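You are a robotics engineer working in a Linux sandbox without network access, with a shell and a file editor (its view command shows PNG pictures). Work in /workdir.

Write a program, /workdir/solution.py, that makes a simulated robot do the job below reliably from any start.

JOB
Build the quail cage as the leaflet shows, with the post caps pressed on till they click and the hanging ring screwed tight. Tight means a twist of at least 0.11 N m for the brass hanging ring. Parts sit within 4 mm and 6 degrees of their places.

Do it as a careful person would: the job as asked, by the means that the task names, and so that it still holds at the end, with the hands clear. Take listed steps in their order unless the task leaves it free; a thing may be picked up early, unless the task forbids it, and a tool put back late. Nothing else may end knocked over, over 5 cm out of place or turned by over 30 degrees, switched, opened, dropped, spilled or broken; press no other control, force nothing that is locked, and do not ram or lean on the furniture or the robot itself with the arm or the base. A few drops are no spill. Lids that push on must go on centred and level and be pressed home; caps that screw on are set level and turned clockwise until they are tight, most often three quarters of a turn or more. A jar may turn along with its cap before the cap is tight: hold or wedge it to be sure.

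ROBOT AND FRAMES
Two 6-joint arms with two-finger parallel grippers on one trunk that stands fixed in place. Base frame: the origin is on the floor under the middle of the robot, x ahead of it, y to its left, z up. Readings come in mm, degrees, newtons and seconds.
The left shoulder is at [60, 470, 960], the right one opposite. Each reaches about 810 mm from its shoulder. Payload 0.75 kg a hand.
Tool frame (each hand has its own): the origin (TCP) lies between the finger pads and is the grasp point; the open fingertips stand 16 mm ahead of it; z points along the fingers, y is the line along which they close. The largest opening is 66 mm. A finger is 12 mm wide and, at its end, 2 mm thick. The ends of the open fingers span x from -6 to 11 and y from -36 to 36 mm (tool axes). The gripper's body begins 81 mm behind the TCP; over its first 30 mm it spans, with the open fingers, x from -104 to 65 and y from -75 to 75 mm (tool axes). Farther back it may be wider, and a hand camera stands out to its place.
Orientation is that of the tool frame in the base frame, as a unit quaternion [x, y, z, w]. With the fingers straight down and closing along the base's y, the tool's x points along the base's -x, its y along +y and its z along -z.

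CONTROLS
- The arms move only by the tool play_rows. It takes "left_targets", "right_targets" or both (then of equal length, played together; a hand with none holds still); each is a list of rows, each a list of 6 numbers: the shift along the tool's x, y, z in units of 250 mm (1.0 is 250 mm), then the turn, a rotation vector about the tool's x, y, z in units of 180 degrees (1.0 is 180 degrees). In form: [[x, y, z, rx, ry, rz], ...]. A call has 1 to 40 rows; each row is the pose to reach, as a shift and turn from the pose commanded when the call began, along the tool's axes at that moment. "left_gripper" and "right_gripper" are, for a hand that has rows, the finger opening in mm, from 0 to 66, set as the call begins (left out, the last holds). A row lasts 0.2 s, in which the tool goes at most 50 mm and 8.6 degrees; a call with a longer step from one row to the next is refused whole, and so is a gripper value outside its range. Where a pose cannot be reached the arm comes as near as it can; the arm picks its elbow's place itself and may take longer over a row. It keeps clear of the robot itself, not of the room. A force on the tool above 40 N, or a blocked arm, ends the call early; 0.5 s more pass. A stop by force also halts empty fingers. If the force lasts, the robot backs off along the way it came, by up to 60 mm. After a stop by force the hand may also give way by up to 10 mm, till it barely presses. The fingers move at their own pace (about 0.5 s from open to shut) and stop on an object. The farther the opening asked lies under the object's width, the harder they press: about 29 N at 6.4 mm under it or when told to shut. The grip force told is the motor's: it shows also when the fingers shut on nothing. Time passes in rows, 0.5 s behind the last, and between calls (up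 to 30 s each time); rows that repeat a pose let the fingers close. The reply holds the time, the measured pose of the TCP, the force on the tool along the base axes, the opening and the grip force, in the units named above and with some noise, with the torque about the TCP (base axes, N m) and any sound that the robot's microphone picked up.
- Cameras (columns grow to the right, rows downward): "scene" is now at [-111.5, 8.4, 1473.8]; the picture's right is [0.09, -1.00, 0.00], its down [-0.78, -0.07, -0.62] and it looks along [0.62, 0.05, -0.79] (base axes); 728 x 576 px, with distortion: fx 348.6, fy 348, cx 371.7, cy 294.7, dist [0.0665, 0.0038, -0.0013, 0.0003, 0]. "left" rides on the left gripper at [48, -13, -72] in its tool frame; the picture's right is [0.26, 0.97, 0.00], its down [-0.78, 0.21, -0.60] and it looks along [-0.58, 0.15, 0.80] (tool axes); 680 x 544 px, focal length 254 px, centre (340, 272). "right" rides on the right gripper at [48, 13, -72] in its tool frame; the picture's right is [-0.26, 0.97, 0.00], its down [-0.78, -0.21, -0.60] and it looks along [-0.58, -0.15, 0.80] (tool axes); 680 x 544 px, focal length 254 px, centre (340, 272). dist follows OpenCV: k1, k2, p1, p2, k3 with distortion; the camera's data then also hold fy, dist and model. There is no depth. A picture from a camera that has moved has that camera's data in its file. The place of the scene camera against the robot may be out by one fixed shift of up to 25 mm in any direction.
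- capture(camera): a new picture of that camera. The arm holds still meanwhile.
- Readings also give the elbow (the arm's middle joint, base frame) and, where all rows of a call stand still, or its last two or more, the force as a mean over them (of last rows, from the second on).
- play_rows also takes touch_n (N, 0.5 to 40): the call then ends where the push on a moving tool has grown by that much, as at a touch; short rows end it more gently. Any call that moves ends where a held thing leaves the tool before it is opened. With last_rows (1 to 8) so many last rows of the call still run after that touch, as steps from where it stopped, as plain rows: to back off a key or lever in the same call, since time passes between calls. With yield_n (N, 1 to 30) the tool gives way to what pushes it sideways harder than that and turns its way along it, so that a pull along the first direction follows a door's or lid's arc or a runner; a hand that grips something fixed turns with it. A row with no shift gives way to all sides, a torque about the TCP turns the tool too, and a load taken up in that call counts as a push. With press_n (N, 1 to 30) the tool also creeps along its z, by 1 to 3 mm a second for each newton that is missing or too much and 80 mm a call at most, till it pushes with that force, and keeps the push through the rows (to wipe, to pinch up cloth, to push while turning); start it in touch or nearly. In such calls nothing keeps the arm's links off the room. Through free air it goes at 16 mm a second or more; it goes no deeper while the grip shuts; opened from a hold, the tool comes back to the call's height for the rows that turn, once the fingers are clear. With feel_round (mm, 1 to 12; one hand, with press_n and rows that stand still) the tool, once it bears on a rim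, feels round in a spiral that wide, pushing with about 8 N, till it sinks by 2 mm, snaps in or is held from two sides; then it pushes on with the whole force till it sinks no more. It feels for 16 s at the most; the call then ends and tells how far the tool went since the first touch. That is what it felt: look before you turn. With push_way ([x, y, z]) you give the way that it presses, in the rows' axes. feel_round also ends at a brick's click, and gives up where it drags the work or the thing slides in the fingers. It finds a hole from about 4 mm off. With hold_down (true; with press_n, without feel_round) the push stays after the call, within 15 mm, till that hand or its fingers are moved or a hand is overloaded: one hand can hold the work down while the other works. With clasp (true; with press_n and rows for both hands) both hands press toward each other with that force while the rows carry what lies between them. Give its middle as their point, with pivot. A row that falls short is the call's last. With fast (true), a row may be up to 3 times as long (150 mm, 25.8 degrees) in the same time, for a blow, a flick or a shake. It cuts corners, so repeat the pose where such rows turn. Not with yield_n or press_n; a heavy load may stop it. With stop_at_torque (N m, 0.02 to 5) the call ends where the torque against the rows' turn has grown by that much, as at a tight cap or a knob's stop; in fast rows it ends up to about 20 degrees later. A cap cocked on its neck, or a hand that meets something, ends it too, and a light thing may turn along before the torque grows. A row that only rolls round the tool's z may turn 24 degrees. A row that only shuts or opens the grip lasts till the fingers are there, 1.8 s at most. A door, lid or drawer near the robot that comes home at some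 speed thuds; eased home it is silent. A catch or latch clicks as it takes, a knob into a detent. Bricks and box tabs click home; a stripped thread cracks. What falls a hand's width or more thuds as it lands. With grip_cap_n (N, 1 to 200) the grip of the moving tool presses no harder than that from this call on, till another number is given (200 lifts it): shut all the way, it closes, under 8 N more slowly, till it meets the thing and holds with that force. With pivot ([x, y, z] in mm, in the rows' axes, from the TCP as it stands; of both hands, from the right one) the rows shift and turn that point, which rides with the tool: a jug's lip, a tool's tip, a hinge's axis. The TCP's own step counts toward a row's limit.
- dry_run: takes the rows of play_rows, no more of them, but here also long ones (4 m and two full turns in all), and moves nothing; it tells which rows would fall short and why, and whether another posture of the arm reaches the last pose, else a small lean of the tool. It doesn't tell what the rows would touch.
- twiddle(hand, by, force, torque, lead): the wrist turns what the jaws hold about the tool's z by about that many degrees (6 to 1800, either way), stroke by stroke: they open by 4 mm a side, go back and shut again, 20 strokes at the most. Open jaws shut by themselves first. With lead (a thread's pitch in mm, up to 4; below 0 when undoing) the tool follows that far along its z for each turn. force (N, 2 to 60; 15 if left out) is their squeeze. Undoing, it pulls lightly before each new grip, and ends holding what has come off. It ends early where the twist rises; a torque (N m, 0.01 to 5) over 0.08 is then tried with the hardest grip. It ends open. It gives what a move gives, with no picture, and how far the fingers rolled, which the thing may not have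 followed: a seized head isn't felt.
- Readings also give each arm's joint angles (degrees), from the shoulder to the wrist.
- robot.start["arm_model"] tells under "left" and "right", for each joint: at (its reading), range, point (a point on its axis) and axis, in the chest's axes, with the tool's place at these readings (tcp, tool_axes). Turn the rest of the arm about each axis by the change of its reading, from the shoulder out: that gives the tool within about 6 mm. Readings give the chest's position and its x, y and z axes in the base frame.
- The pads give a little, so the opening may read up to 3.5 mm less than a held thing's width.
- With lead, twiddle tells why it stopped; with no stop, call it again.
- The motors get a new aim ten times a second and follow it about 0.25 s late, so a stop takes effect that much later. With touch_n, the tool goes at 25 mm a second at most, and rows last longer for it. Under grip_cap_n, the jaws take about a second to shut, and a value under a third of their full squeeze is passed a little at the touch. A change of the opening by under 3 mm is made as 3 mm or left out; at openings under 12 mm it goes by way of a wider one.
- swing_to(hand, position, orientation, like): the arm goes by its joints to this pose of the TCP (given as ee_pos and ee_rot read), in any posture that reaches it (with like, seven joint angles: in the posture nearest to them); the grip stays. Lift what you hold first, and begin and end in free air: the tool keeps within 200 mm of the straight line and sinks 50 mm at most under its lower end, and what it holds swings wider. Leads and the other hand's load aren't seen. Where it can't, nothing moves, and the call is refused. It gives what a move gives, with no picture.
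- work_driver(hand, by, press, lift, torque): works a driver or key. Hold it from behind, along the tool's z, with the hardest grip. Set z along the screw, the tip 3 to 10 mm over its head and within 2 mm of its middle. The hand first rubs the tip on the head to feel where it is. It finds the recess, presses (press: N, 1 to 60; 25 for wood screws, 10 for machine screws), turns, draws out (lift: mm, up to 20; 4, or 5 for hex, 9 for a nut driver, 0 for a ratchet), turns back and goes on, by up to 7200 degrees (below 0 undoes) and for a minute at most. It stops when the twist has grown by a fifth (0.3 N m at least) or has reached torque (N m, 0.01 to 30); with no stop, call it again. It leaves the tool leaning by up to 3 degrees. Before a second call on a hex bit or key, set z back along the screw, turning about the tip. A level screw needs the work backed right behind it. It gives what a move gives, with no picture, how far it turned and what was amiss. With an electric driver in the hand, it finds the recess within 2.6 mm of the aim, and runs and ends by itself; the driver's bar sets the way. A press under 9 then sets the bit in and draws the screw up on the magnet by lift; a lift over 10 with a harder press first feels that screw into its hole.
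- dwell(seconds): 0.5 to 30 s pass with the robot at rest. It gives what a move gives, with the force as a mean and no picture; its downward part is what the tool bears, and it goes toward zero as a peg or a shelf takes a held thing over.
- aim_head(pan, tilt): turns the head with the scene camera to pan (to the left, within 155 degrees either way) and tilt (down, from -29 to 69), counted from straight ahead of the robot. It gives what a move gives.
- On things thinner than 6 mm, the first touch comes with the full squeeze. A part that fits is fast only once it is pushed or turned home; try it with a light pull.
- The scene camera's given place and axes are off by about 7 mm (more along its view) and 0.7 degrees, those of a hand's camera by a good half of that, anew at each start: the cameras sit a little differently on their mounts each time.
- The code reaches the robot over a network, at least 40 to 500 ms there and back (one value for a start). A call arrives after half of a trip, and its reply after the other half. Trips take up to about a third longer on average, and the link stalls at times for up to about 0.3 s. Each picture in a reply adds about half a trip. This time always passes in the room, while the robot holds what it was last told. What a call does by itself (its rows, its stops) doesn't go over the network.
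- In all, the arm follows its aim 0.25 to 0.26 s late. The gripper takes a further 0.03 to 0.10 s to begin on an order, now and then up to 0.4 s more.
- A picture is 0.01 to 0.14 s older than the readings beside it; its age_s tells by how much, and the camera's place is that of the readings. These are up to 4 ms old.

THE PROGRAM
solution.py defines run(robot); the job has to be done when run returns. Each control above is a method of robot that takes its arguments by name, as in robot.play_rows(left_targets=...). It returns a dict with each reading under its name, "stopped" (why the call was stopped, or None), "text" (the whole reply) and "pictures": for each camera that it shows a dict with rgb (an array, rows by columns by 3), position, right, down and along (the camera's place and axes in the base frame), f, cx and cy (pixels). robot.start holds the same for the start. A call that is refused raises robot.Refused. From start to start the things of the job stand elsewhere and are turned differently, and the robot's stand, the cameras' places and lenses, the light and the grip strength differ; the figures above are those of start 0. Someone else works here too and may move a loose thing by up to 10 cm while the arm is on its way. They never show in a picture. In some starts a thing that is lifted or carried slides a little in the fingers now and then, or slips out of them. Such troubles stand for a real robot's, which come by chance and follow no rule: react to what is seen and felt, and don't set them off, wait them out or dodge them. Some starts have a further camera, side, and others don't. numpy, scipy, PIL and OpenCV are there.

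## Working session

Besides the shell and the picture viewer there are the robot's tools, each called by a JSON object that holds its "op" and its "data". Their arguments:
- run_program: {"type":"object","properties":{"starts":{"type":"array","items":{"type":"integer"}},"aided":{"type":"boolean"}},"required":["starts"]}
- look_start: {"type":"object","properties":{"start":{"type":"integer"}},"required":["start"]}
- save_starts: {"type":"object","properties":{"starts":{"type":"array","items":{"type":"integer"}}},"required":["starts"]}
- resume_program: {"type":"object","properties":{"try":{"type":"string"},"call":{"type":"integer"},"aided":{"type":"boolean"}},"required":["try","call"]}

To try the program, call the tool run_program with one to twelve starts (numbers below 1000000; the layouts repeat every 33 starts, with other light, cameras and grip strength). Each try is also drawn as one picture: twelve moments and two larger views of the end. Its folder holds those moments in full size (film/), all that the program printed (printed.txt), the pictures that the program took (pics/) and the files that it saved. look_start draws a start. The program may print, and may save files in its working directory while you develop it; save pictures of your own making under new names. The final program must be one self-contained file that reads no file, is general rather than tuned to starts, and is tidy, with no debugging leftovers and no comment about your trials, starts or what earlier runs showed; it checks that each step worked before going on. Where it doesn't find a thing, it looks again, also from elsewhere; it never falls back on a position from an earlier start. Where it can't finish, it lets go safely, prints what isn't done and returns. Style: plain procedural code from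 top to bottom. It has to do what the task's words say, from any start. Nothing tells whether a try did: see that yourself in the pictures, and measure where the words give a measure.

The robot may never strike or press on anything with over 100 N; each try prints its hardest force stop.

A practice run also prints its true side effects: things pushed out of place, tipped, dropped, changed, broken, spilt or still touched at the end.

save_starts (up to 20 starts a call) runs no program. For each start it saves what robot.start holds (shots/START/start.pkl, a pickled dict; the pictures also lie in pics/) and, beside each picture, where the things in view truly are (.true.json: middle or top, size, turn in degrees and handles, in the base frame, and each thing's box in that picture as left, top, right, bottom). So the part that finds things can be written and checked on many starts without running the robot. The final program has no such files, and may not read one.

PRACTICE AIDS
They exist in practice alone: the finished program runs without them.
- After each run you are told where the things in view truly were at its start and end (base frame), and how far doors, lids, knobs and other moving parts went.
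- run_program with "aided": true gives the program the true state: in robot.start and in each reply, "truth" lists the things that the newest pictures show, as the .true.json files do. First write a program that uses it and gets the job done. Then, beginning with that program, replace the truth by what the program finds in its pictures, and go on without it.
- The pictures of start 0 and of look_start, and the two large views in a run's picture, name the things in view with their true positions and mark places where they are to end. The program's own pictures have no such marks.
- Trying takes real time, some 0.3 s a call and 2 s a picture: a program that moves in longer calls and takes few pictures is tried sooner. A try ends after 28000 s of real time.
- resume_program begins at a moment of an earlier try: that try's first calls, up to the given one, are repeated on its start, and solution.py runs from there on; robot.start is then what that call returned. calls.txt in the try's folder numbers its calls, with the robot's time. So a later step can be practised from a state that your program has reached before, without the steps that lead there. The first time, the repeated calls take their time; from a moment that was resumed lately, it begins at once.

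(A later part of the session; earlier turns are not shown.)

```bash
cd /workdir; cat src/g_handle.py
```

```text
# ---------------------------------------------------------------- planning grasps

ROUND = range(0, 360, 15)
BACK = 45.0  # the length of the straight approach
EMPTY = 0.8  # fingers that close further than this hold nothing


def grasps_at(points, yaws, tilts, best_tilt, width, depth=9.0, rolls=(0, 180), cost=0.0, leans=(0,), pad=PAD_X,
              slack=18):
    """Grasps: tool poses in a part's frame, with their costs. The pads meet the points depth ahead of the TCP.
    A grasp may be taken with a lean to the side; the part then swings into line with the pads. The fingers come
    opened wide, need room for the opening girth, and leave ajar."""
    return [SimpleNamespace(pose=pose(point, R) @ pose([-pad, 0, -depth]), point=point, width=width, least=width - 5,
                            taken=pose(point, turn(lean * flat(0, 0, 0, yaw)[:3, 0]) @ R) @ pose([-pad, 0, -depth]),
                            wide=min(width + slack, 66), girth=min(width + slack, 66), ajar=min(width + 13, 66),
                            cost=cost + abs(tilt - best_tilt) / 60 + abs(point[0]) / 40 + abs(lean) / 12)
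            for point in np.array(points, float) for yaw in yaws for tilt in tilts for lean in leans
            for R in [pointing(yaw, tilt, roll) for roll in rolls]]


def make_grasps():
    """The grasps for each kind of part. Deep ones cost least, as a part may slide in the fingers."""
    grasps = {name: grasps_at([(0, 0, 14)], ROUND, (0, 10, 18, 24, 36), 0, 2 * r, leans=(0, -9, 9))
              + grasps_at([(0, 0, 24)], ROUND, (0, 10, 18, 24, 36, 48), 0, 2 * r, cost=1.2, leans=(0, -9, 9))
              + grasps_at([(0, 0, 24)], range(0, 360, 10), (44, 50, 56), 0, 2 * r, cost=2, slack=10)
              + grasps_at([(0, 0, 16)], ROUND, (60, 75, 90, 125, 140), 60, 2 * r, cost=3)
              for name, r in CUP_RADIUS.items()}
    grasps["post"] = [grasp for below, depth, cost in ((34, 6, 0), (22, 6, 0.3), (50, 10, 1.5)) for grasp in grasps_at(
        [(0, 0, POST_TOP - below)], range(0, 360, 90), range(0, 100, 10), 20, 22, depth, cost=cost)]
    for grasp in grasps["post"]:
        grasp.cost += 0.5 * (grasp.pose[2, 0] > 0.2)  # from above, the camera does not see the post's foot
    for name, h in PANEL_HEIGHT.items():
        grasps[name] = [grasp for depth, cost in ((-8, 0), (-2, 0.3), (11, 1.1))
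                        for grasp in grasps_at([(x, 0, h - 6) for x in (0, -16, 16, -32, 32)], (0, 180),
                                               range(0, 80, 10), 0, 6, depth, cost=cost, leans=(0, -6, 6, -12, 12))]
    grasps["roof"] = grasps_at([(0, 0, 61)], ROUND, range(0, 90, 10), 0, 25, 6)
    grasps["cap"] = (grasps_at([(0, 0, 12)], ROUND, range(0, 141, 8), 48, 20.5, 11)
                     + grasps_at([(0, 0, 15.5)], ROUND, [90], 90, 31.5, 10, (90, 270), 1.5))
    grasps["ring"] = (grasps_at([(0, 0, EYE_MIDDLE)], (90, 270), range(54, 141, 6), 64, 2 * (EYE + WIRE), 12)
                      + grasps_at([(0, 0, 7)], (90, 270), range(60, 141, 10), 105, 2 * BARREL[0], 10, cost=0.3)
                      + grasps_at([(0, 0, 9)], (0, 180), (0,), 0, 2 * BARREL[0], 10, (0,), pad=0.7))
    grasps["presser"] = [grasp for yaw in ROUND for tilt in range(0, 36, 6) for grasp in grasps_at(
        [carry(flat(0, 0, 25.5, yaw), [-tilt / 10, 0, 0])], [yaw], [tilt], -10, 12.5, 16, (90, 270), slack=0)]
    grasps["peg"] = grasps_at([(0, 0, POST_TOP + 11)], ROUND, range(0, 60, 10), 0, 9.6, 10, range(0, 360, 90), slack=28)
    grasps["peg"] = [grasp for grasp in grasps["peg"] if abs(grasp.pose[2, 1]) < 0.4]
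    return grasps


def pinches(name, hand):
    """Shallow, narrow grasps from all sides, for a cap or the ring that lies where the proper ones have no room.
    The best are those that meet the part with the middle of both pads."""
    M, world, grasps = where(name), solids(without=name), []
    points = carry(M, [(0, 0, z) for z in ((6, 10, EYE_MIDDLE) if name == "ring" else (8, 12, 15, 18))])
    for grasp in grasps_at(points, range(0, 360, 10), range(0, 57, 7), 0, 0, 12.5, leans=(0, -10, 10, -20, 20)):
        if reach(hand, grasp.taken) is not None:
            x, y, z = carry(inv(grasp.taken) @ M, W.shapes[kind(name)].hull).T
            near = (np.abs(x - PAD_X) < 9) & (z < 19)
            miss = np.hypot(np.abs(x - PAD_X).clip(1.5) - 1.5, z.clip(12) - 12)
            ends = y[near].min(), y[near].max()
            tool, width = grasp.taken @ pose([0, np.mean(ends), 0]), np.ptp(ends)
            balls = hand_balls(hand, width + 8)
            gap = gaps(world, np.c_[carry(tool, balls[:, :3]), balls[:, 3]]).min()
            cost = 0.4 * sum(miss[near & (np.abs(y - end) < 0.15)].min() for end in ends) + 0.5 * max(2 - gap, 0)
            grasps.append(SimpleNamespace(pose=inv(M) @ tool, taken=inv(M) @ tool, point=carry(inv(M) @ tool, TIPS[0]),
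                                          width=width, least=12, wide=width + 8, girth=width - 6, ajar=width + 13,
                                          cost=cost))
    return grasps


def awkwardness(hand, tool, rise, on_tool, world, open_world=None):
    """The cost of working at a tool pose, coming along the fingers and leaving upward or the reverse."""
    poses = [tool, lifted(tool, rise), lifted(tool, rise / 2)] + [tool @ pose([0, 0, -d]) for d in (BACK, 15, 30)]
    postures, gap = [], 25.0
    for M in poses:
        postures.append(reach(hand, M))
        if postures[-1] is None or np.abs(postures[-1] - postures[0]).max() > 75:
            return np.inf
    for k, q in enumerate(postures):
        gap = min(gap, room(hand, q, on_tool, world if k in (1, 2) or open_world is None else open_world))
        if gap < 1.0:
            return np.inf
    return max(map(strain, postures)) + max(1 - gap / 10, 0)


def drop_for(hand, grasp, job, seat, world):
    """The cost of bringing a part in this grasp to a seat, and the least height over it to let go at."""
    tool, on_tool = seat @ grasp.pose, hand_balls(hand, grasp.ajar)
    q, options = reach(hand, lifted(tool, job.hover)), [(np.inf, 0)]
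    for drop in job.drops if q is not None else ():
        if drop / 30 < min(options)[0]:
            options.append((awkwardness(hand, lifted(tool, drop), job.hover - drop, on_tool, world) + drop / 30, drop))
    return (*min(options), q)


def seat_for(hand, grasp, job, world, start, memory):
    """The cheapest seat for a part that is brought from the posture start: cost, the seat's number, and the
    height to let go at. For screwing, the wrist is best wound back."""
    options = [(np.inf, 0, 0)]
    for k, seat in enumerate(job.seats()):
        key = hand, grasp.ajar, np.rint(seat @ grasp.pose * [20, 20, 20, 0.5]).astype(int).tobytes()
        if key not in memory:
            memory[key] = drop_for(hand, grasp, job, seat, world)
        cost, drop, q = memory[key]
        if cost < np.inf:
            way = (SENSE[hand] * q[5] + 171) / 100 if job.fasten is screw_on else np.abs(q - start).sum() / 1200
            options.append((cost + way, k, drop))
    return min(options)


def ways_to_take(job, M, grasps=None):
    """The hands and grasps, cheapest first, that may take a part lying at the pose M, judged by reach alone."""
    options = []
    for grasp in filter(job.suits, grasps or W.grasps[kind(job.name)]):
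        tool = M @ grasp.taken
        if abs(tool[2, 1]) < 0.4 and tool[2, 2] < 0.02:
            failures = sum(np.trace(tool[:3, :3].T @ R) > 2.85 for R in W.failed.get(job.name, ()))
            cost, postures = grasp.cost + 3 * abs(tool[2, 1]) + failures, [(hand, reach(hand, tool)) for hand in HANDS]
            options += [(cost + strain(q), cost, hand, grasp, q) for hand, q in postures if q is not None]
    return sorted(options, key=lambda option: option[0])


def rise_of(job):
    """How far a part is lifted straight up to come free."""
    place = carry(inv(where("floor")), where(job.name)[:3, 3])
    if job.name in PANELS and np.abs(place[:2]).max() < 105 and not has_entered(job):
        return max(45, PEG_TOP + 12 - place[2])
    return 45 if job.name in PANELS else 35


def plan(job):
    """The best hand and grasp for taking a part to one of the job's seats, or None."""
    name, best, memory = job.name, None, {}
    M, rise, world, open_world = where(name), rise_of(job), solids(without=name), solids()
    for least, cost, hand, grasp, q in ways_to_take(job, M, job.grasps and job.grasps()):
        if best and least > best.cost - 0.25:
            break
        cost += awkwardness(hand, M @ grasp.taken, rise, hand_balls(hand, grasp.girth), world,
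                            world if name in CAPS + ["ring"] else open_world)
        if cost < (best.cost if best else np.inf):
            placing, seat, drop = seat_for(hand, grasp, job, world, q, memory)
            if cost + placing < (best.cost if best else np.inf):
                best = SimpleNamespace(cost=cost + placing, hand=hand, grasp=grasp, seat=seat, drop=drop)
    return best


# ---------------------------------------------------------------- taking and setting down

def landmarks():
    """The parts by which the cage is told, the plainest first."""
    return [name for name in ["roof", *WELLS, *POSTS] if name in W.placed and known(name)] + ["floor"]


def tie_pegs():
    """Notes that the pegs stand in the holes of the roof."""
    for post in POSTS:
        (M, by_post), (roof, by_roof) = locate(post), locate("roof")
        peg = carry(M, (POST_TOP + ROOF_PLATE) * UP)
        J = speeds(by_post - by_roof, peg)[:2]
        gain = W.P @ J.T @ inv(J @ W.P @ J.T + 0.5 * np.eye(2))
        W.x += gain @ min(carry(roof, HOLES) - peg, key=norm)[:2]
        W.P -= gain @ J @ W.P


def shaken(share):
    """Allows for the cage sliding on the table, and for its posts and roof shifting in their play."""
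    spreads = dict(floor=[2.8, 2.8, 0, 0, 0, 1.4], post=[0.1, 0.1, 0.1, 0.7, 0.7, 0.5], roof=[1, 1, 0.3, 0.1, 0.1, 0.4])
    for name in landmarks():
        if name not in WELLS:
            loosen(name, share * np.array(spreads[kind(name)]))
    if "roof" in W.placed:
        tie_pegs()


def spot(name, cameras, spread):
    """Looks at a part, and at the cage if the part is on it or both cameras look. Tells whether the part was seen."""
    loosen(name, spread)
    names = [name]
    if len(cameras) > 1 or "floor" in family_line(name):
        shaken(0.15)
        names = list(dict.fromkeys(landmarks() + names))
    suspects = [body for body in dict.fromkeys(["floor", name]) if body in names and W.bodies[body].parent != "racks"]
    return found(look(cameras, names, suspects)[name])


def note_rest(name, parent, M):
    """Remembers a pose at which a part may be found if it gets lost."""
    W.rests[name] = [(parent, inv(where(parent)) @ M)] + W.rests.get(name, [])[:1]


def lose(name):
    """Forgets where a part is, and looks for it in the last pictures."""
    note_rest(name, W.bodies[name].parent, where(name))
    W.hints, W.bodies[name].present = [where(name)[:3, 3]], False
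    W.hints += discover(W.pics[-1], [name])


def take(name, hand, grasp):
    """Closes the fingers, which stand open before the part, on it."""
    arm = W.arm[hand]
    for distance in (BACK, 22):
        if distance < BACK:
            slide(hand, where(name) @ grasp.taken @ pose([0, 0, -distance]))
        loose = W.bodies[name].parent is None
        if not spot(name, [hand], NUDGE if loose else NUDGE / 2) and loose:
            lose(name)
            raise Trouble(f"the {name} is not where it was")
    tool = where(name) @ grasp.taken
    W.failed[name] = W.failed.get(name, []) + [tool[:3, :3]]  # till the part has been delivered
    settle(hand, tool @ pose([0, 0, -16]), TIPS, 1.5, 2)
    slide(hand, tool, 0.2)
    if settle(hand, tool, TIPS, 0.9, 3) > 4:
        raise Trouble(f"the {hand} hand does not get at the {name}")
    set_fingers(hand, 0)
    if not max(grasp.least, EMPTY) < arm.opening < grasp.width + 4:
        lose(name)
        raise Trouble(f"the fingers missed the {name}")
    note_rest(name, W.bodies[name].parent, where(name))
    arm.home, local = W.rests[name][0], inv(where(hand)) @ where(name)
    point, across = carry(local, grasp.point), local[:3, :3] @ grasp.pose[:3, 1]
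    R = turn(np.degrees(cross(across, np.array([0, 1.0, 0])))) @ local[:3, :3]
    arm.held, arm.grasp = name, grasp
    put(name, hand, pose(point * [1, 0, 1] - R @ grasp.point, R), [1, 0.4, 1, 1, 1.5, 1])


def grasp_in(hand):
    """The grasp as the hand has it now."""
    return SimpleNamespace(pose=inv(where(W.arm[hand].held)) @ where(hand), ajar=W.arm[hand].grasp.ajar)


def post_observer(hand, job, grasp, number, drop, afresh=False):
    """Takes the other hand to where it will see the part go in."""
    seat = job.seats()[number]
    poses = [lifted(seat, job.entry + 7), lifted(seat, job.hover), lifted(seat, drop), where(job.name)]
    tools = [M @ grasp.pose for M in poses]
    postures = [backward(hand, tool) for tool in tools + [tools[2] @ pose([0, 0, -BACK])]]
    busy = [arm_balls(hand, q, hand_balls(hand, grasp.ajar)) for q in postures if q is not None]
    keys = carry(lifted(seat, job.entry), job.keys)
    subjects = {mate: subject_at(keys[[norm(keys - where(mate)[:3, 3], axis=1).argmin()]], where(mate),
                                 [1.5, 1.5, 1, 0.5, 0.5, 0.7]) for mate in job.mates}
    subjects[job.name] = subject_at(keys, tools[0], [1.5, 1.5, 1.5, 0.5, 2.5, 0.5])
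    watch(OTHER[hand], subjects, busy or [other_balls(OTHER[hand])], {job.name: poses[0]}, afresh)


def check_grip(hand):
    if W.arm[hand].opening < EMPTY:
        raise Trouble(f"the {W.arm[hand].held} has slipped out")


def home_of(hand):
    """The pose from which the held part was taken."""
    parent, local = W.arm[hand].home
    return where(parent) @ local


def draw_out(hand):
    """Draws a panel out of its slot. A leaning grip cants it, and a pull to the side would then jam it. So the arm
    goes the way in which it gives to an upward force."""
    q = backward(hand, home_of(hand) @ W.arm[hand].grasp.taken)
    q = angles(hand) if q is None else q
    tool, points, axes = links(hand, q)
    rising = speeds(twists(points, axes), tool[:3, 3])[2]
    way = GIVE * rising / (GIVE @ np.square(rising))
    drive(hand, [q + way * height for height in (5, SLOT + 10)], 0.2, free=False)


def lift(hand, job):
    """Lifts the part that has been taken until it is free."""
    grasp, end = W.arm[hand].grasp, lifted(where(hand), rise_of(job))
    if W.arm[hand].home[0] == "racks" and not np.allclose(grasp.taken, grasp.pose):
        draw_out(hand)
    slide(hand, end, 0.2, free=False)


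def fetch(job, choice):
    """Takes a part and lifts it free."""
    name, hand, grasp = job.name, choice.hand, choice.grasp
    tool = where(name) @ grasp.taken
    make_way(hand, [tool, tool @ pose([0, 0, -BACK]), lifted(tool, rise_of(job))])
    travel(hand, reach(hand, tool @ pose([0, 0, -BACK])), grasp.wide)
    if job.mates:
        post_observer(hand, job, grasp, choice.seat, choice.drop)
    take(name, hand, grasp)
    W.arm[hand].job = job
    if not has_entered(job):
        lift(hand, job)


def tool_for(hand, seat):
    """The tool pose that has the held part at the seat."""
    return seat @ grasp_in(hand).pose


def height_over(name, seat):
    return where(name)[2, 3] - seat[2, 3]


def lower(hand, job, number, end):
    """Lowers the held part in steps to the height end over a seat. Returns the height at which it came to rest."""
    height = min(height_over(job.name, job.seats()[number]), job.entry + 5)
    for _ in range(24):
        seat = job.seats()[number]
        rest = height_over(job.name, seat)
        if rest < end + 0.8 or rest - height > (job.push if rest < job.entry - 3 else 5):
            break
        step = 20 if rest < job.entry - 10 and rest - height < 3 else 3.5
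        height = max(height - step, min(height - 2.5, end + 1))
        slide(hand, tool_for(hand, lifted(seat, height)), 0.2, free=height > job.entry + 1)
    return height_over(job.name, seat)


def keys_off(job, seat):
    """By how much each of a part's keys is off its place on a seat."""
    return carry(where(job.name), job.keys) - carry(seat, job.keys)


def sight(hand, job, number, drop, afresh):
    """Looks at the held part and its mates, from further sides until the other hand's camera has seen them and,
    if afresh, until a new side changes little."""
    for count in range(3 + afresh if job.mates else 1):
        check_grip(hand)
        if job.mates and (afresh or count):
            post_observer(hand, job, grasp_in(hand), number, drop, afresh=True)
        before = keys_off(job, job.seats()[number])
        spot(job.name, [OTHER[hand], hand] if job.mates else [hand], SLIP * 0.7)
        change = norm((keys_off(job, job.seats()[number]) - before)[:, :2], axis=1).max()
        seen = job.mates and found(W.shares[OTHER[hand]][job.name]) and sum(
            found(best_share(mate), 0.4) for mate in job.mates) >= len(job.mates) / 2
        if seen and (change < 1.6 or not afresh):
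            return


def carry_over(hand, job):
    """Carries the held part to above the best seat. Returns the seat's number and the height to let go at."""
    check_grip(hand)
    spot(job.name, [hand], SLIP)
    world = solids(without=job.name)
    if has_entered(job):
        return nearest_seat(job), drop_for(hand, grasp_in(hand), job, job.seats()[nearest_seat(job)], world)[1]
    cost, number, drop = seat_for(hand, grasp_in(hand), job, world, angles(hand), {})
    if cost == np.inf:
        cost, number, drop = seat_for(hand, W.arm[hand].grasp, job, world, angles(hand), {})
    goal = reach(hand, tool_for(hand, lifted(job.seats()[number], job.hover))) if cost < np.inf else None
    if goal is None:
        raise Trouble(f"the {job.name} cannot be brought to its place")
    tool = tool_for(hand, lifted(job.seats()[number], drop))
    make_way(hand, [forward(hand, goal), tool, tool @ pose([0, 0, -BACK])])
    travel(hand, goal)
    return number, drop


def splay(posts):
    """By how much the tops of two posts stand too far apart."""
    a, b = (carry(where(post), POST_TOP * UP) for post in posts)
    return norm(a - b) - 2 * CORNER


def is_wedged(job):
    """Whether a panel that is not yet down has its posts too far apart to run in both grooves."""
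    between_posts = job.name in PANELS and job.mates
    return bool(between_posts) and splay(job.mates) > 7 and height_over(job.name, job.seats()[0]) > 3


def check_grooves(job):
    if is_wedged(job):
        raise Trouble(f"the {job.name} is not in both grooves")


def go_on(hand, job, number, drop):
    """Looks whether a wide part has entered at all of its keys, as it may just have swung in the fingers, and if so
    lowers it on. Returns its height."""
    loosen(job.name, SLIP)
    sight(hand, job, number, drop, False)
    miss = keys_off(job, job.seats()[number])
    if miss[:, 2].max() > job.entry - 5 or norm(miss[:, :2], axis=1).max() > 6:
        return job.entry
    return lower(hand, job, number, drop)


def set_down(hand, job):
    """Carries the held part to a seat and lowers it in. What has gone in deep is never pulled out again, as the
    cage would come along. Returns the seat's number."""
    name, wide = job.name, len(job.keys) > 1
    number, drop = carry_over(hand, job)
    note_rest(name, job.base, job.seats()[number])
    sight(hand, job, number, drop, False)
    for count in range(6):
        rest = height_over(name, job.seats()[number])
        if job.mates and rest > job.entry - 1:
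            if not W.arm[hand].anchored or count:
                anchor(hand)
            slide(hand, tool_for(hand, lifted(job.seats()[number], job.entry + 7)))
        if job.mates:
            sight(hand, job, number, drop, bool(rest > job.entry - 1 and wide or count in (2, 4)))
        check_grooves(job)
        seat, keys = job.seats()[number], carry(inv(grasp_in(hand).pose), job.keys)
        cost, least, _ = drop_for(hand, grasp_in(hand), job, seat, solids(without=name))
        drop = least if cost < np.inf else drop
        if rest > job.entry - 1:
            settle(hand, tool_for(hand, lifted(seat, job.entry + 5)), keys, 0.8 if job.mates else 2, 4)
        rest = lower(hand, job, number, max(drop, job.entry - 11) if wide and rest > job.entry - 7 else drop)
        if wide and rest < job.entry - 3:
            rest = go_on(hand, job, number, drop)
        deep = rest < job.entry - 14
        down = rest < drop + (3 if job.mates else 12) or deep and (rest < 60 or count > 1)
        if job.fasten(hand, seat) if job.fasten else down:
            return nearest_seat(job) if job.fasten else number
        clearance = 1 if deep else job.entry + 10 - keys_off(job, seat)[:, 2].min()
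        slide(hand, lifted(where(hand), clearance), 0.2, free=False)
        shaken(1)
        loosen(name, 0.6 * SLID)
    raise Trouble(f"the {name} does not go into its place")


def inspect(hand, job, spread):
    """Looks, if need be from further sides, whether a part that this hand has let go lies where it is thought to."""
    name, other = job.name, OTHER[hand]
    if not job.mates:
        return spot(name, [hand], spread)
    for count in range(3):
        if count:
            subject = subject_at(carry(where(name), job.keys), where(name), [2, 2, 4, 1, 1, 1])
            watch(other, {name: subject}, [other_balls(other)], {}, True)
        spot(name, [other, hand], spread)
        if found(W.shares[other][name] if name in PANELS else best_share(name), 0.5):
            return True
    return found(best_share(name), 0.6)


def let_go(hand, job, seat):
    """Opens the fingers, draws them back and looks whether the part has stayed."""
    arm, name = W.arm[hand], job.name
    set_fingers(hand, max(arm.grasp.ajar, arm.opening + 8))
    arm.held = None
    put(name, job.base, inv(where(job.base)) @ seat, job.play)
    slide(hand, where(hand) @ pose([0, 0, -BACK]), free=False)
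    anchor(hand)
    shaken(1 if job.mates else 0)
    if name not in W.fastened and not inspect(hand, job, np.multiply(job.play, 0.5)):
        lose(name)
        hunt([name], W.hints)


def nearest_seat(job):
    return np.argmin([norm(turn_of(seat[:3, :3] @ where(job.name)[:3, :3].T)) for seat in job.seats()])


def misfit(job):
    """How far (mm) the part is off the nearest of its seats: to the side, and in height."""
    points = np.vstack([job.keys, job.keys[0] + 30 * UP])
    misses = [np.abs(carry(where(job.name), points) - carry(seat, points)) for seat in job.seats()]
    miss = min(misses, key=np.sum)
    return norm(miss[:, :2], axis=1).max(), miss[:, 2].max()


def has_entered(job):
    """Whether a part is on its way into its mates."""
    return bool(job.mates) and np.less(misfit(job), (8, job.entry - 1)).all()


def bring(job, choice):
    """Takes a part and sets it down on one of the job's seats."""
    if not holder(job.name):
        fetch(job, choice)
    hand = holder(job.name)
    number = set_down(hand, job)
    let_go(hand, job, job.seats()[number])


def push_home(job):
    """Takes hold of a part that has stuck on its way in, and pushes it on."""
    number, top = nearest_seat(job), where(job.name)
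    seat = job.seats()[number]
    rest = height_over(job.name, seat)
    choice = plan(SimpleNamespace(**{**vars(job), "seats": lambda: [seat], "hover": rest + 1,
                                     "drops": [drop for drop in job.drops if drop < rest - 3]}))
    if choice:
        hand, tool = choice.hand, top @ choice.grasp.taken @ pose([0, 0, -BACK])
        make_way(hand, [tool, top @ choice.grasp.taken, seat @ choice.grasp.pose])
        travel(hand, reach(hand, tool), choice.grasp.wide)
        take(job.name, hand, choice.grasp)
        W.arm[hand].job = job
        lower(hand, job, number, choice.drop - 3)
        let_go(hand, job, job.seats()[number])


def sits(job):
    """Whether a part is in its seat. If it has only gone in part of the way, it is pushed home first."""
    if holder(job.name) or not job.mates:
        return False
    if job.fasten:
        return job.name in W.fastened
    if job.name in CAPS:  # it is pressed home afterwards
        return has_entered(job)
    for allowed in (3.5, 6):
        check_grooves(job)
        aside, height = misfit(job)
        if aside < 6 and allowed < height < job.entry - 2:
            push_home(job)
    check_grooves(job)
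    aside, height = misfit(job)
    return aside < 6 and height < max(7, job.entry - 14)


def deliver(name, stages):
    """Does the first of the jobs that stages() gives. The later ones lay the part so that earlier ones can be done."""
    allowed = 9
    for _ in range(5):
        hunt([name], W.hints)
        jobs = stages()
        if sits(jobs[0]):
            return
        for rank, job in enumerate(jobs[:allowed]):
            choice = None if holder(name) else plan(job)
            if choice or holder(name) and job.suits(W.arm[holder(name)].grasp) and rank == W.rank:
                break
        else:
            break
        W.rank, allowed = rank, max(rank, 1)
        bring(job, choice)
        W.failed.pop(name, None)
        if rank == 0 and not job.mates:
            return
    raise Trouble(f"no grasp brings the {name} to its place")
```

```bash
cd /workdir; cat src/h_job.py
```

```text
# ---------------------------------------------------------------- making room

ON_TABLE = (2, 2, 0.2, 0.2, 0.2, 5)  # how far a part may lie from where it was let go


def new_job(name, seats, entry, base="floor", mates=(), keys=((0, 0, 0),), hover=None, drops=(0,),
            play=(0.5, 0.5, 1, 0.5, 0.5, 1), suits=bool, push=5, fasten=None):
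    """A part and where it is to go. seats() gives the poses that will do; entry is the height over the seat at
    which it meets its mates, with its points keys; it is carried in at the height hover and may be let go at the
    heights drops; play is how much it may then lie off its seat on the body base. suits(grasp) sifts the grasps,
    push is how far the arm may be driven beyond a part that sticks, and fasten(hand, seat) fixes it once it
    has been lowered."""
    return SimpleNamespace(name=name, seats=seats, entry=entry, base=base, mates=list(mates), keys=np.array(keys),
                           hover=hover or entry + 18, drops=drops, play=play, suits=suits, push=push, fasten=fasten,
                           grasps=None)


def spun(M, yaws):
    return [M @ flat(0, 0, 0, yaw) for yaw in yaws]


def building_place():
    """Where both arms reach round the cage: between the racks, at the front edge of the table. The gate goes in
    with the left arm, so on the right half of the table the cage is turned with its front towards that arm."""
    racks, yaw = where("racks"), yaw_of(where("floor"))
    place = np.array([racks[0, 3] + 338, np.clip(90.0, racks[1, 3] - 35, racks[1, 3] + 60), TABLE + FLOOR])
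    if distance_from("left", place) > 548:
        place += [-15, 6, 0]
    yaws = [yaw + wrap(square - yaw) for square in ((180, 270) if place[1] < 70 else (0, 90, 180, 270))]
    return flat(*place, min(yaws, key=lambda square: abs(square - yaw)))


def floor_way():
    """Poses of the floor from where it lies to the building place. It is turned in the middle of the lane."""
    floor, racks = where("floor"), where("racks")
    stops, twist = [floor, W.site], abs(wrap(yaw_of(W.site) - yaw_of(floor)))
    if twist > 8:
        square = yaw_of(floor) - wrap(yaw_of(floor) - yaw_of(W.site), 90)
        ahead = [(480, square), (385, square)] if abs(wrap(square - yaw_of(W.site))) > 1 else [(450, square)]
        ahead = [(x, yaw) for x, yaw in ahead if floor[0, 3] > racks[0, 3] + x + 20]
        if not ahead or abs(wrap(square - yaw_of(W.site))) > 1:
            ahead.append((385, yaw_of(W.site)))
        stops[1:1] = [flat(racks[0, 3] + x, racks[1, 3] + 14, TABLE + FLOOR, yaw) for x, yaw in ahead]
    way = [floor]
    for a, b in zip(stops, stops[1:]):
        count = int(norm((b - a)[:3, 3]) / 22 + abs(wrap(yaw_of(b) - yaw_of(a))) / 7) + 1
        way += [between(a, b, k / count) for k in range(1, count + 1)]
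    return way


def off_the_floor(point, poses):
    """Least distance of a point from the floor at these poses."""
    return min(norm(np.maximum(np.abs(carry(inv(M), point)[:2]) - 105, 0)) for M in poses)


def free_spots(name, near, wanted):
    """Wanted places on the table with room for a hand, the nearest to the point near first."""
    world, chosen = solids(without=name), []
    spots = carry(where("racks"), [(x, y, 0) for x in range(280, 600, 20) for y in range(-560, 590, 20)])
    spots[:, 2] = TABLE
    needed = np.array([(x, y, 16, 15) for x, y, _ in 34 * spokes(10)]
                      + [(0, 0, 21, 20), (0, 0, 56, 55), (0, 0, 110, 70), (0, 0, 170, 85)])
    for place in sorted(filter(wanted, spots), key=lambda place: norm(place - near)):
        if all(norm(place - other) > 45 for other in chosen) and gaps(world, needed + [*place, 0]).min() > 0:
            chosen.append(place)
    return chosen


def distance_from(hand, point):
    return norm((point - SHOULDER[hand])[:2])


def own_side(hand, point, least=90):
    """Whether a point lies beside the cage on the side of this hand."""
    return SENSE[hand] * (W.site[1, 3] - point[1]) > 105 + least and distance_from(hand, point) < 620


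def by_the_head(grasp):
    return grasp.pose[2, 2] < -0.5


def handy(name, hand, poses, suits):
    """The first of these poses of a part at which the hand can take it up well, in a grasp that suits."""
    world, job, costs = solids(without=name), SimpleNamespace(name=name, suits=suits), []
    for M in poses[:180]:
        grasps = [grasp for _, _, side, grasp, _ in ways_to_take(job, M) if side == hand]
        costs.append(min((awkwardness(hand, M @ grasp.taken, 35, hand_balls(hand, grasp.wide), world)
                          for grasp in grasps[:8:2]), default=np.inf))
        if len(costs) >= 60 and np.isfinite(costs).sum() > 15:
            break
    return [M for M, cost in zip(poses, costs) if cost < min(costs) + 0.45]


def from_above(grasp):
    return grasp.pose[2, 2] < -0.99


def lay_job(name, hand, near, wanted, suits):
    """Puts a small part on a free spot, so that the hand can take it again in a grasp that suits. A cup is stood
    upright, but an upturned one is first laid on its side."""
    rests, tilt = [pose()], where(name)[2, :3]
    if name in WELLS and tilt[2] < -0.7:
        rests = spun(LYING[name], range(0, 360, 30))
    if name not in WELLS and suits is not from_above:
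        rests = spun(LYING[kind(name)], (0, 180) if name == "ring" else ROUND)
        rests = [max(rests, key=lambda M: M[2, :2] @ tilt[:2])]
    seats = [flat(*place, yaw) @ rest
             for place in free_spots(name, near, wanted) for yaw in range(0, 360, 30) for rest in rests]
    best = cache(lambda: seats[:60 * len(rests)] if name in WELLS else handy(name, hand, seats, suits))
    return new_job(name, best, 0.0, base=None, hover=35, play=ON_TABLE)


def side_job(name, hand, suits=by_the_head):
    """Lays a small part on the hand's side, out of the way of the floor."""
    way, least = floor_way(), 240 if name in WELLS else 380
    return lay_job(name, hand, where(name)[:3, 3] * [0.5, 1, 1] + [150, 0, 0], suits=suits, wanted=lambda place: (
        own_side(hand, place, 45 if name in WELLS else 90) and least < distance_from(hand, place) < 570
        and off_the_floor(place, way) > 50))


def middle_job(name, hand):
    """Lays a small part where the hand can take it over from the other one."""
    return lay_job(name, hand, np.array([300, 0, TABLE]), lambda place: distance_from(hand, place) < 650, bool)


def rescue_job(name):
    """Brings a cap or the ring out of a far or narrow place."""
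    hand = nearer_hand(name)
    job = lay_job(name, hand, where(name)[:3, 3], lambda place: distance_from(hand, place) < 540, bool)
    job.grasps = lambda: pinches(name, hand)
    return job


def down_job(hand):
    """Puts the held part on a free spot, upright if it nearly is, else as it hangs."""
    name, world = W.arm[hand].held, solids(without=hand)
    R = np.eye(3) if where(name)[2, 2] > 0.8 else where(name)[:3, :3]
    hull = W.shapes[kind(name)].hull
    rest = pose(-(hull @ R.T).min(0) * UP, R)
    spots = free_spots(name, where(name)[:3, 3], lambda place: 260 < distance_from(hand, place) < 560)[:10]
    seats = [flat(*place, yaw) @ rest for place in spots for yaw in range(0, 360, 30)]
    radii = np.full(len(hull[::9]), 12)
    seats = [M for M in seats if gaps(world, np.c_[carry(lifted(M, 14), hull[::9]), radii]).min() > 0]
    return new_job(name, lambda: seats, 0.0, base=None, hover=35, drops=(0,) if name in PANELS else (0, 4, 8, 14),
                   play=ON_TABLE)


def home_job(hand):
    """Puts the held part back where it was taken from."""
    parent = W.arm[hand].home[0]
    return new_job(W.arm[hand].held, lambda: [home_of(hand)], 25 if parent else 0, base=parent, hover=45)


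def nearer_hand(name):
    return min(HANDS, key=lambda hand: distance_from(hand, where(name)[:3, 3]))


def in_the_way(name):
    point = middle_ball(name, where(name))[0, :3]
    needed = min(off_the_floor(point, [where("floor")]) - 3, breadth(name) / 2 + 14)
    return (off_the_floor(point, floor_way()[1:]) < needed
            or off_the_floor(point, [W.site]) < (50 if name in WELLS else 75))


def clear_away(name, hand=None):
    """Takes a small part out of the floor's way, or to the side of a given hand. One that no hand can get at
    is left for later."""
    hunt([name], W.hints)
    if holder(name) or in_the_way(name) or hand and not own_side(hand, where(name)[:3, 3], 50):
        hands = [hand] if hand else sorted(HANDS, key=lambda side: side != nearer_hand(name))

        def stages():
            jobs = [side_job(name, side) for side in hands]
            seats = [seat for job in jobs for seat in job.seats()]
            jobs[0].seats = lambda: seats
            rescue = [rescue_job(name)] if name not in WELLS and in_the_way(name) else []
            return [jobs[0], middle_job(name, hands[0])] + rescue

        if holder(name) or any(map(plan, stages())):
            deliver(name, stages)


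def pinch_floor(way):
    """The hand and grasp on the wood between two wells that take the floor farthest along its way."""
    world, options, wells = solids(without="floor"), [], np.array(list(WELLS.values()))
    for a, b in zip(wells, np.roll(wells, 1, axis=0)):
        across, width = unit((b - a) * [1, 1, 0]), norm((b - a)[:2]) - a[2] - b[2]
        point, yaw = a * [1, 1, 0] + across * (a[2] + width / 2) - 9 * UP, np.degrees(np.arctan2(*across[1::-1]))
        for grasp in grasps_at([point], (yaw - 90, yaw + 90), range(0, 50, 8), 0, width, 16):
            for hand in HANDS:
                costs, on_tool = [], hand_balls(hand, grasp.wide)
                for M in way:
                    cost = awkwardness(hand, M @ grasp.pose, 10, on_tool, world)
                    if cost == np.inf:
                        break
                    costs.append(cost)
                if len(costs) > 1:
                    options.append((grasp.cost + max(costs) - 4 * len(costs) / len(way), hand, grasp))
    if not options:
        raise Trouble("no grasp moves the floor")
    return min(options, key=lambda option: option[0])[1:]


def floor_is_placed():
    return norm((where("floor") - W.site)[:2, 3]) < 7 and abs(wrap(yaw_of(where("floor")) - yaw_of(W.site))) < 4


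def pull_floor(hand, grasp):
    """Draws the pinched floor along its way in short legs, as long as the pinch and the reach allow."""
    world, on_tool = solids(without="floor"), hand_balls(hand, grasp.wide)
    for _ in range(12):
        hold = inv(where("floor")) @ where(hand)
        slip = yaw_of(hold @ inv(grasp.pose))
        if floor_is_placed() or abs(slip) > 12:
            return
        hold = pose([*hold[:2, 3], grasp.pose[2, 3] - 1.5], turn([0, 0, slip]) @ grasp.pose[:3, :3])
        tools = [M @ hold for M in floor_way()[1:4]]
        costs = [awkwardness(hand, tool, 10, on_tool, world) for tool in tools] + [np.inf]
        tools = tools[:costs.index(np.inf)]
        if not tools:
            return
        drive(hand, [backward(hand, tool) for tool in tools], 0.25, free=False)
        moved = where(hand) @ inv(hold)
        put("floor", None, flat(*moved[:2, 3], TABLE + FLOOR, yaw_of(moved)), [2, 2, 0.2, 0, 0, 3])
        if not spot("floor", [hand], NUDGE * [1, 1, 0, 0, 0, 1.5]):
            return


def draw_floor():
    """Pinches the wood between two wells and draws the floor to the building place."""
    for _ in range(12):
        hunt(["floor"], W.hints)
        if floor_is_placed():
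            return
        hand, grasp = pinch_floor(floor_way())
        make_way(hand, [M @ grasp.pose for M in floor_way()])
        travel(hand, reach(hand, where("floor") @ grasp.pose @ pose([0, 0, -BACK])), grasp.wide)
        if spot("floor", [hand], NUDGE):
            settle(hand, where("floor") @ grasp.pose @ pose([0, 0, -16]), TIPS, 1.5, 3)
            slide(hand, where("floor") @ grasp.pose, 0.2)
            set_fingers(hand, 0)
            if abs(W.arm[hand].opening - grasp.width) < 7:
                pull_floor(hand, grasp)
            set_fingers(hand, grasp.ajar)
            slide(hand, where(hand) @ pose([0, 0, -BACK]))
        if not spot("floor", [hand], 2 * NUDGE):
            lose("floor")
    raise Trouble("the floor does not come to the building place")


# ---------------------------------------------------------------- the steps of the leaflet

SIDES = {"left": (1, 2), "back": (0, 1), "right": (3, 0), "front": (2, 3)}  # with their corners
CATCH = 3.5  # a cap that is not yet pressed rests this high over the roof
ON_STUD = 5.5  # a ring that has found its stud rests lower than this over the knob
STROKE_END = 160.0  # the farthest that the wrist is rolled
THREAD = 800.0  # degrees that the ring turns at the least before it is down
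TIGHT = 0.17  # N m, with a margin over the twist that the ring needs


def cup_job(name):
    x, y, _ = WELLS[name]
    return new_job(name, lambda: spun(where("floor") @ pose([x, y, -WELL_DEPTH]), ROUND), WELL_DEPTH,
                   mates=["floor"], hover=WELL_DEPTH + 36, drops=(0, 3, 6, 9))


def post_job(name, corner):
    return new_job(name, lambda: spun(where("floor") @ pose(CORNER * QUARTERS[corner]), range(0, 360, 90)), TENON,
                   mates=["floor"], keys=[(0, 0, -TENON)], hover=TENON + 32, play=(0.3, 0.3, 1, 1, 1, 1.5), push=14)


def panel_job(name, side):
    """A panel is aimed midway between the posts, at the height of its lower edge. The door rests on the gate."""
    posts, rest = [W.post_at[corner] for corner in SIDES[side]], PANEL_HEIGHT["gate"] * (name == "door")

    def seats():
        height = np.clip(height_over(name, where("floor")), 0, POST_TOP)
        a, b = (carry(where(post), height * UP) for post in posts)
        yaw = np.degrees(np.arctan2(*(b - a)[1::-1]))
        return spun(flat(*(a + b)[:2] / 2, where("floor")[2, 3] + rest, yaw), (0, 180))

    return new_job(name, seats, POST_TOP - rest, mates=posts, keys=[(-78, 0, 0), (78, 0, 0)],
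                   hover=PEG_TOP - rest + 15, drops=range(0, 80, 8), play=(0.7, 0.7, 2, 0.7, 0.3, 0.5), push=8)


def rack_job(name):
    """Puts a panel back into its slot."""
    slot = PANEL_SLOTS[PANELS.index(name)]
    return new_job(name, lambda: spun(where("racks") @ slot, (0, 180)), SLOT, base="racks", hover=45)


def roof_job():
    posts = [W.post_at[corner] for corner in range(4)]

    def seats():
        floor = where("floor")
        pegs = carry(inv(floor), [carry(where(post), [0, 0, PEG_TOP]) for post in posts])
        twist = np.degrees(np.mean([cross(corner, peg)[2] for corner, peg in zip(QUARTERS, pegs)]) / (2 * CORNER))
        return spun(floor @ flat(*pegs.mean(0)[:2], POST_TOP, twist), range(0, 360, 90))

    return new_job("roof", seats, PEG_TOP - POST_TOP, mates=posts, keys=CORNER * np.array(QUARTERS),
                   hover=PEG_TOP - POST_TOP + 33, play=(0.7, 0.7, 1, 0.3, 0.3, 0.4))


def place(job):
    deliver(job.name, lambda: [job])
    W.placed.append(job.name)


def place_cup(name):
    deliver(name, lambda: [cup_job(name)] + [middle_job(name, nearer_hand(name))] * 2)
    W.placed.append(name)


def corner_point(corner):
    return carry(where("floor"), CORNER * QUARTERS[corner])


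def place_post():
    """Puts the nearest post into the free socket that is hardest to reach."""
    name = next(post for post in POSTS if post not in W.placed)
    free = [corner for corner in range(4) if corner not in W.post_at]
    corner = max(free, key=lambda k: distance_from("right", corner_point(k)))
    place(post_job(name, corner))
    W.post_at[corner] = name


def hand_over(name, point, grasps):
    """Takes the best hand to above a part of the cage that stands upright at this point. Returns hand and grasp."""
    world, options = solids(without=name), []
    for grasp in grasps:
        tool = pose(point) @ grasp.pose
        for hand in HANDS:
            q = reach(hand, lifted(tool, 25))
            if q is not None:
                options.append((3 * grasp.cost + strain(q) + np.abs(q - angles(hand)).sum() / 600, hand, grasp, tool))
    for _, hand, grasp, tool in sorted(options, key=lambda option: option[0])[:80]:
        if awkwardness(hand, tool, 25, hand_balls(hand, grasp.wide), world) < 2:
            make_way(hand, [tool, lifted(tool, 25)])
            travel(hand, reach(hand, lifted(tool, 25)), grasp.wide)
            return hand, grasp
    raise Trouble(f"no hand gets over the {name}")


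def peg_point(corner):
    return carry(where(W.post_at[corner]), PEG_TOP * UP)


def lean_at(corner):
    """How far a post's peg stands beside its socket."""
    return (peg_point(corner) - corner_point(corner)) * [1, 1, 0]


def straighten(corner):
    """Sets a post upright by closing the fingers on its peg where that should be. A peg that stands too far aside
    for that is fetched."""
    post, way = W.post_at[corner], unit(lean_at(corner))
    aside = pose(max(norm(lean_at(corner)) - 10, 0) * way)
    grasps = [grasp for grasp in W.grasps["peg"] if abs(grasp.pose[:3, 1] @ way) > 0.9]
    hand, grasp = hand_over(post, carry(aside, corner_point(corner)), grasps)
    spot(post, [OTHER[hand], hand], NUDGE / 4)
    tool = pose(corner_point(corner)) @ grasp.pose
    slide(hand, aside @ tool, 0.2)
    settle(hand, aside @ tool, TIPS, 0.8, 3)
    set_fingers(hand, 0)
    if aside[:3, 3].any():
        slide(hand, tool, 0.2, free=False)
    set_fingers(hand, grasp.wide)
    slide(hand, lifted(tool, 30), free=False)
    shift(post, flat(*CORNER * QUARTERS[corner], yaw_of(inv(where("floor")) @ where(post))), [0.2, 0.2, 0.1, 1, 1, 1])


def pegs_fit():
    """Looks at the four pegs from above and tells whether they stand as the roof's holes do."""
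    shaken(2)
    unseen = POSTS
    for count, hand in enumerate(sorted(HANDS, key=lambda side: distance_from(side, W.site[:3, 3])) * 2):
        pegs = {post: carry(where(post), PEG_TOP * UP) for post in POSTS}
        subjects = {post: subject_at([peg], pose(peg), [3, 3, 1, 1, 1, 1]) for post, peg in pegs.items()}
        watch(hand, subjects, [other_balls(hand)], {}, count > 1)
        shares = look([hand], landmarks(), ["floor"])
        unseen = [post for post in unseen if not found(shares[post], 0.5)]
        if count and not unseen:
            break
    holes = carry(roof_job().seats()[0], CORNER * np.array(QUARTERS))
    return all(norm((peg_point(corner) - holes[corner])[:2]) < 2 for corner in range(4))


def true_up():
    """Sets upright the posts that the panels have pushed aside."""
    for _ in range(3):
        if pegs_fit():
            return
        leans = [norm(lean_at(corner)) for corner in range(4)]
        for corner in np.argsort(leans)[::-1]:
            if leans[corner] > 0.6 * max(leans):
                straighten(corner)


def place_panel(name, side):
    """Slides a panel in. If it has wedged its posts apart, it goes back to the rack while they are set upright."""
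    hunt([name], W.hints)
    job = panel_job(name, side)
    if is_wedged(job):
        if holder(name):
            slide(holder(name), lifted(where(holder(name)), rise_of(rack_job(name))), 0.2, free=False)
        deliver(name, lambda: [rack_job(name)])
    if W.bodies[name].parent == "racks" and abs(splay(job.mates)) > 4:
        true_up()
    place(job)


def place_wall(side):
    """Goes on with a wall that has left its rack. Else the one farthest off is kept for the side that suits it best."""
    walls = [name for name in PANELS[2:] if name not in W.placed]
    walls = [name for name in walls if W.bodies[name].parent != "racks"] or walls
    if len(walls) > 1:
        plans = [plan(panel_job(walls[-1], other)) for other in list(SIDES)[list(SIDES).index(side):3]]
        if np.argmin([choice.cost if choice else np.inf for choice in plans]) == 0:
            walls.reverse()
    place_panel(walls[0], side)


def place_roof():
    if known("roof") and W.bodies["roof"].parent is None:
        true_up()
    place(roof_job())


def cap_job(name, corner):
    """Sets a cap on its peg, as far as it goes without force."""
    post, rest = W.post_at[corner], POST_TOP + ROOF_PLATE + CATCH
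    return new_job(name, lambda: spun(pose(carry(where(post), [0, 0, rest])), ROUND), PEG_TOP - rest, base=post,
                   mates=[post], hover=PEG_TOP - rest + 21, play=(0.5, 0.5, 1.5, 1, 1, 1), suits=by_the_head)


def press_cap(job):
    """Presses on a cap, harder and harder, until it clicks. From above it mirrors the wood, so the hand aims by the
    cage."""
    name = job.name
    hand, grasp = hand_over(name, where(name)[:3, 3], W.grasps["presser"])
    spot("roof", [OTHER[hand], hand], NUDGE / 4)
    tool = pose(where(name)[:3, 3]) @ grasp.pose
    settle(hand, lifted(tool, 8), TIPS, 0.8, 4)
    slide(hand, tool, 0.2, free=False)
    tips = []
    for force in range(6, 61, 6):
        if W.clicks > 0 or not press(hand, tool, force) or W.reply[hand + "_force"][2] > 36:
            break
        tips.append(carry(where(hand), TIPS[0]))
        if norm((tips[-1] - tips[0]) / [3, 3, 7]) > 1.1:  # sliding off
            break
    press(hand, tool, 0)
    slide(hand, lifted(tool, 25), 0.2, grasp.ajar, free=False)
    anchor(hand)
    shaken(1)
    if W.clicks < 1 and not inspect(hand, job, [0.3, 0.3, 2, 0.5, 0.5, 0]):
        lose(name)


def cap_costs(corner):
    """For each hand, how awkward it is to put a cap on at this corner."""
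    job, world = cap_job(CAPS[0], corner), solids()
    grasps = grasps_at([(0, 0, 12)], [0], [48], 48, 20.5, 11)
    return {hand: min(9, *(drop_for(hand, grasp, job, seat, world)[0] for grasp in grasps for seat in job.seats()))
            for hand in HANDS}


def place_cap():
    """Puts the handiest cap on the bare peg that most needs one of the hands."""
    costs = {corner: cap_costs(corner) for corner in range(4) if corner not in W.capped}
    corner = max(costs, key=lambda k: abs(costs[k]["left"] - costs[k]["right"]))
    caps = [cap for cap in CAPS if cap not in W.placed]
    hunt(caps, W.hints)

    def trouble(cap):
        if holder(cap) or W.bodies[cap].parent == W.post_at[corner]:
            return -1
        choice = plan(cap_job(cap, corner))
        return choice.cost if choice else 10 + min(
            costs[corner][hand] + distance_from(hand, where(cap)[:3, 3]) / 100 for hand in HANDS)

    name = min(caps, key=trouble)
    hand = min(HANDS, key=lambda side: costs[corner][side] + distance_from(side, where(name)[:3, 3]) / 100)
    for _ in range(4):
        if W.clicks < 1:
            deliver(name, lambda: [cap_job(name, corner), side_job(name, hand), middle_job(name, hand),
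                                   rescue_job(name)])
        if W.clicks < 1:
            press_cap(cap_job(name, corner))
    if W.clicks < 1:
        print(f"Not done: the {name} was pressed on, but no click was heard")
    W.placed.append(name)
    W.capped.append(corner)
    W.clicks = 0


def roll_to(hand, angle, step, **options):
    """Rolls the tool about its own axis alone; angle is the wrist's, counted clockwise from above."""
    aim = W.arm[hand].aim
    last = np.r_[aim[:5], SENSE[hand] * angle]
    count = int(abs(last[5] - aim[5]) / step) + 1
    return play(hand, [aim + (last - aim) * k / count for k in range(1, count + 1)] + [last], at_once=40, **options)


def wrist_angle(hand):
    return SENSE[hand] * W.arm[hand].q[5]


def note_ring(hand, seat):
    """Notes that the ring sits on its stud, turned as the hand has it. Returns the pose for gripping it there,
    well clear of the knob."""
    grasp = W.arm[hand].grasp
    M = seat @ flat(0, 0, 4, yaw_of(inv(seat) @ where(hand) @ inv(grasp.pose)))
    put("ring", "roof", inv(where("roof")) @ M, [0.5, 0.5, 3, 1, 1, 5])
    return M @ grasp.pose


def grip_ring(hand, seat):
    """Closes the open fingers on the ring's barrel. Returns the tool's pose."""
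    arm, tool = W.arm[hand], note_ring(hand, seat)
    for count in range(5):
        if count or not arm.anchored:
            anchor(hand)
        slide(hand, tool, free=False)
        if settle(hand, tool, TIPS, 0.7, 4) < 1.2 + 0.3 * count:
            set_fingers(hand, 0)
            if 19 < arm.opening < 24.5:
                return tool
            set_fingers(hand, 52)
    raise Trouble("the fingers missed the ring on its stud")


def stroke(hand, seat, sense):
    """Grips the ring anew and turns it by up to half a turn, clockwise for the sense 1. Returns the angle, and
    whether the ring resisted."""
    set_fingers(hand, 52)
    if sense * wrist_angle(hand) > STROKE_END - 140:
        roll_to(hand, wrist_angle(hand) - sense * 180, 8)
    press(hand, grip_ring(hand, seat), 4)
    start = sense * wrist_angle(hand)
    free = roll_to(hand, sense * min(start + 185, STROKE_END), 5, stop_at_torque=TIGHT if sense > 0 else 3 * TIGHT)
    note_ring(hand, seat)
    if not free and "torque" not in W.reply["stopped"]:
        raise Trouble("the hand is overloaded at the ring")
    return sense * wrist_angle(hand) - start, not free


def find_stud(hand, seat):
    """Rubs a ring that rests on the tip of its stud round in growing circles. Tells whether it has sunk over it."""
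    for k, way in enumerate(np.vstack([spokes(6), spokes(8, 0.5)])):
        height = height_over("ring", seat)
        if height < ON_STUD:
            break
        slide(hand, tool_for(hand, pose((1.8 + k / 6) * way) @ lifted(seat, height - 4)), 0.2, free=False)
    return height_over("ring", seat) < ON_STUD


def screw_on(hand, seat):
    """Turns a ring that has found its stud clockwise until it resists, also at once in a fresh grip. If that comes
    too early for the thread, the ring is turned back and started anew."""
    if not find_stud(hand, seat):
        return False
    W.arm[hand].held = None
    note_ring(hand, seat)
    make_way(hand, spun(where(hand), range(0, 360, 45)))
    turned, stalls, restarted = 0.0, 0, False
    for _ in range(30):
        angle, resisted = stroke(hand, seat, 1)
        turned, stalls = turned + angle, resisted * (1 + stalls * (angle < 25))
        if stalls >= 2 and turned > THREAD or stalls == 4 and restarted:
            W.fastened.append("ring")
            return True
        if stalls == 4:
            for _ in range(int(turned / 180) + 2):
                stroke(hand, seat, -1)
            turned, stalls, restarted = 0.0, 0, True
    raise Trouble("the ring does not get tight")


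def ring_job(hand):
    """Where the arm cannot stand straight over the stud, the ring is set on leaning as little as it can."""
    def stud(lean):
        top = carry(where("roof"), KNOB_TOP * UP)
        return pose(top, turn(lean * unit(cross(UP, SHOULDER[hand] - top))))

    entry, highest = STUD_TOP - KNOB_TOP, pose([0, 0, 21 + BACK], pointing(0, 0))
    lean = next((lean for lean in np.arange(0, 8, 0.5) if reach(hand, stud(lean) @ highest) is not None), 8)
    return new_job("ring", lambda: spun(stud(lean), ROUND), entry, base="roof", mates=["roof"], hover=entry + 12,
                   play=(0.5, 0.5, 2, 1, 1, 5), push=4, fasten=screw_on, suits=from_above)


def place_ring():
    """Stands the ring on the table, takes it from above and screws it on."""
    hand = nearer_hand("roof")
    deliver("ring", lambda: [ring_job(hand), side_job("ring", hand, from_above), side_job("ring", hand),
                             middle_job("ring", hand), rescue_job("ring")])
    W.placed.append("ring")
```

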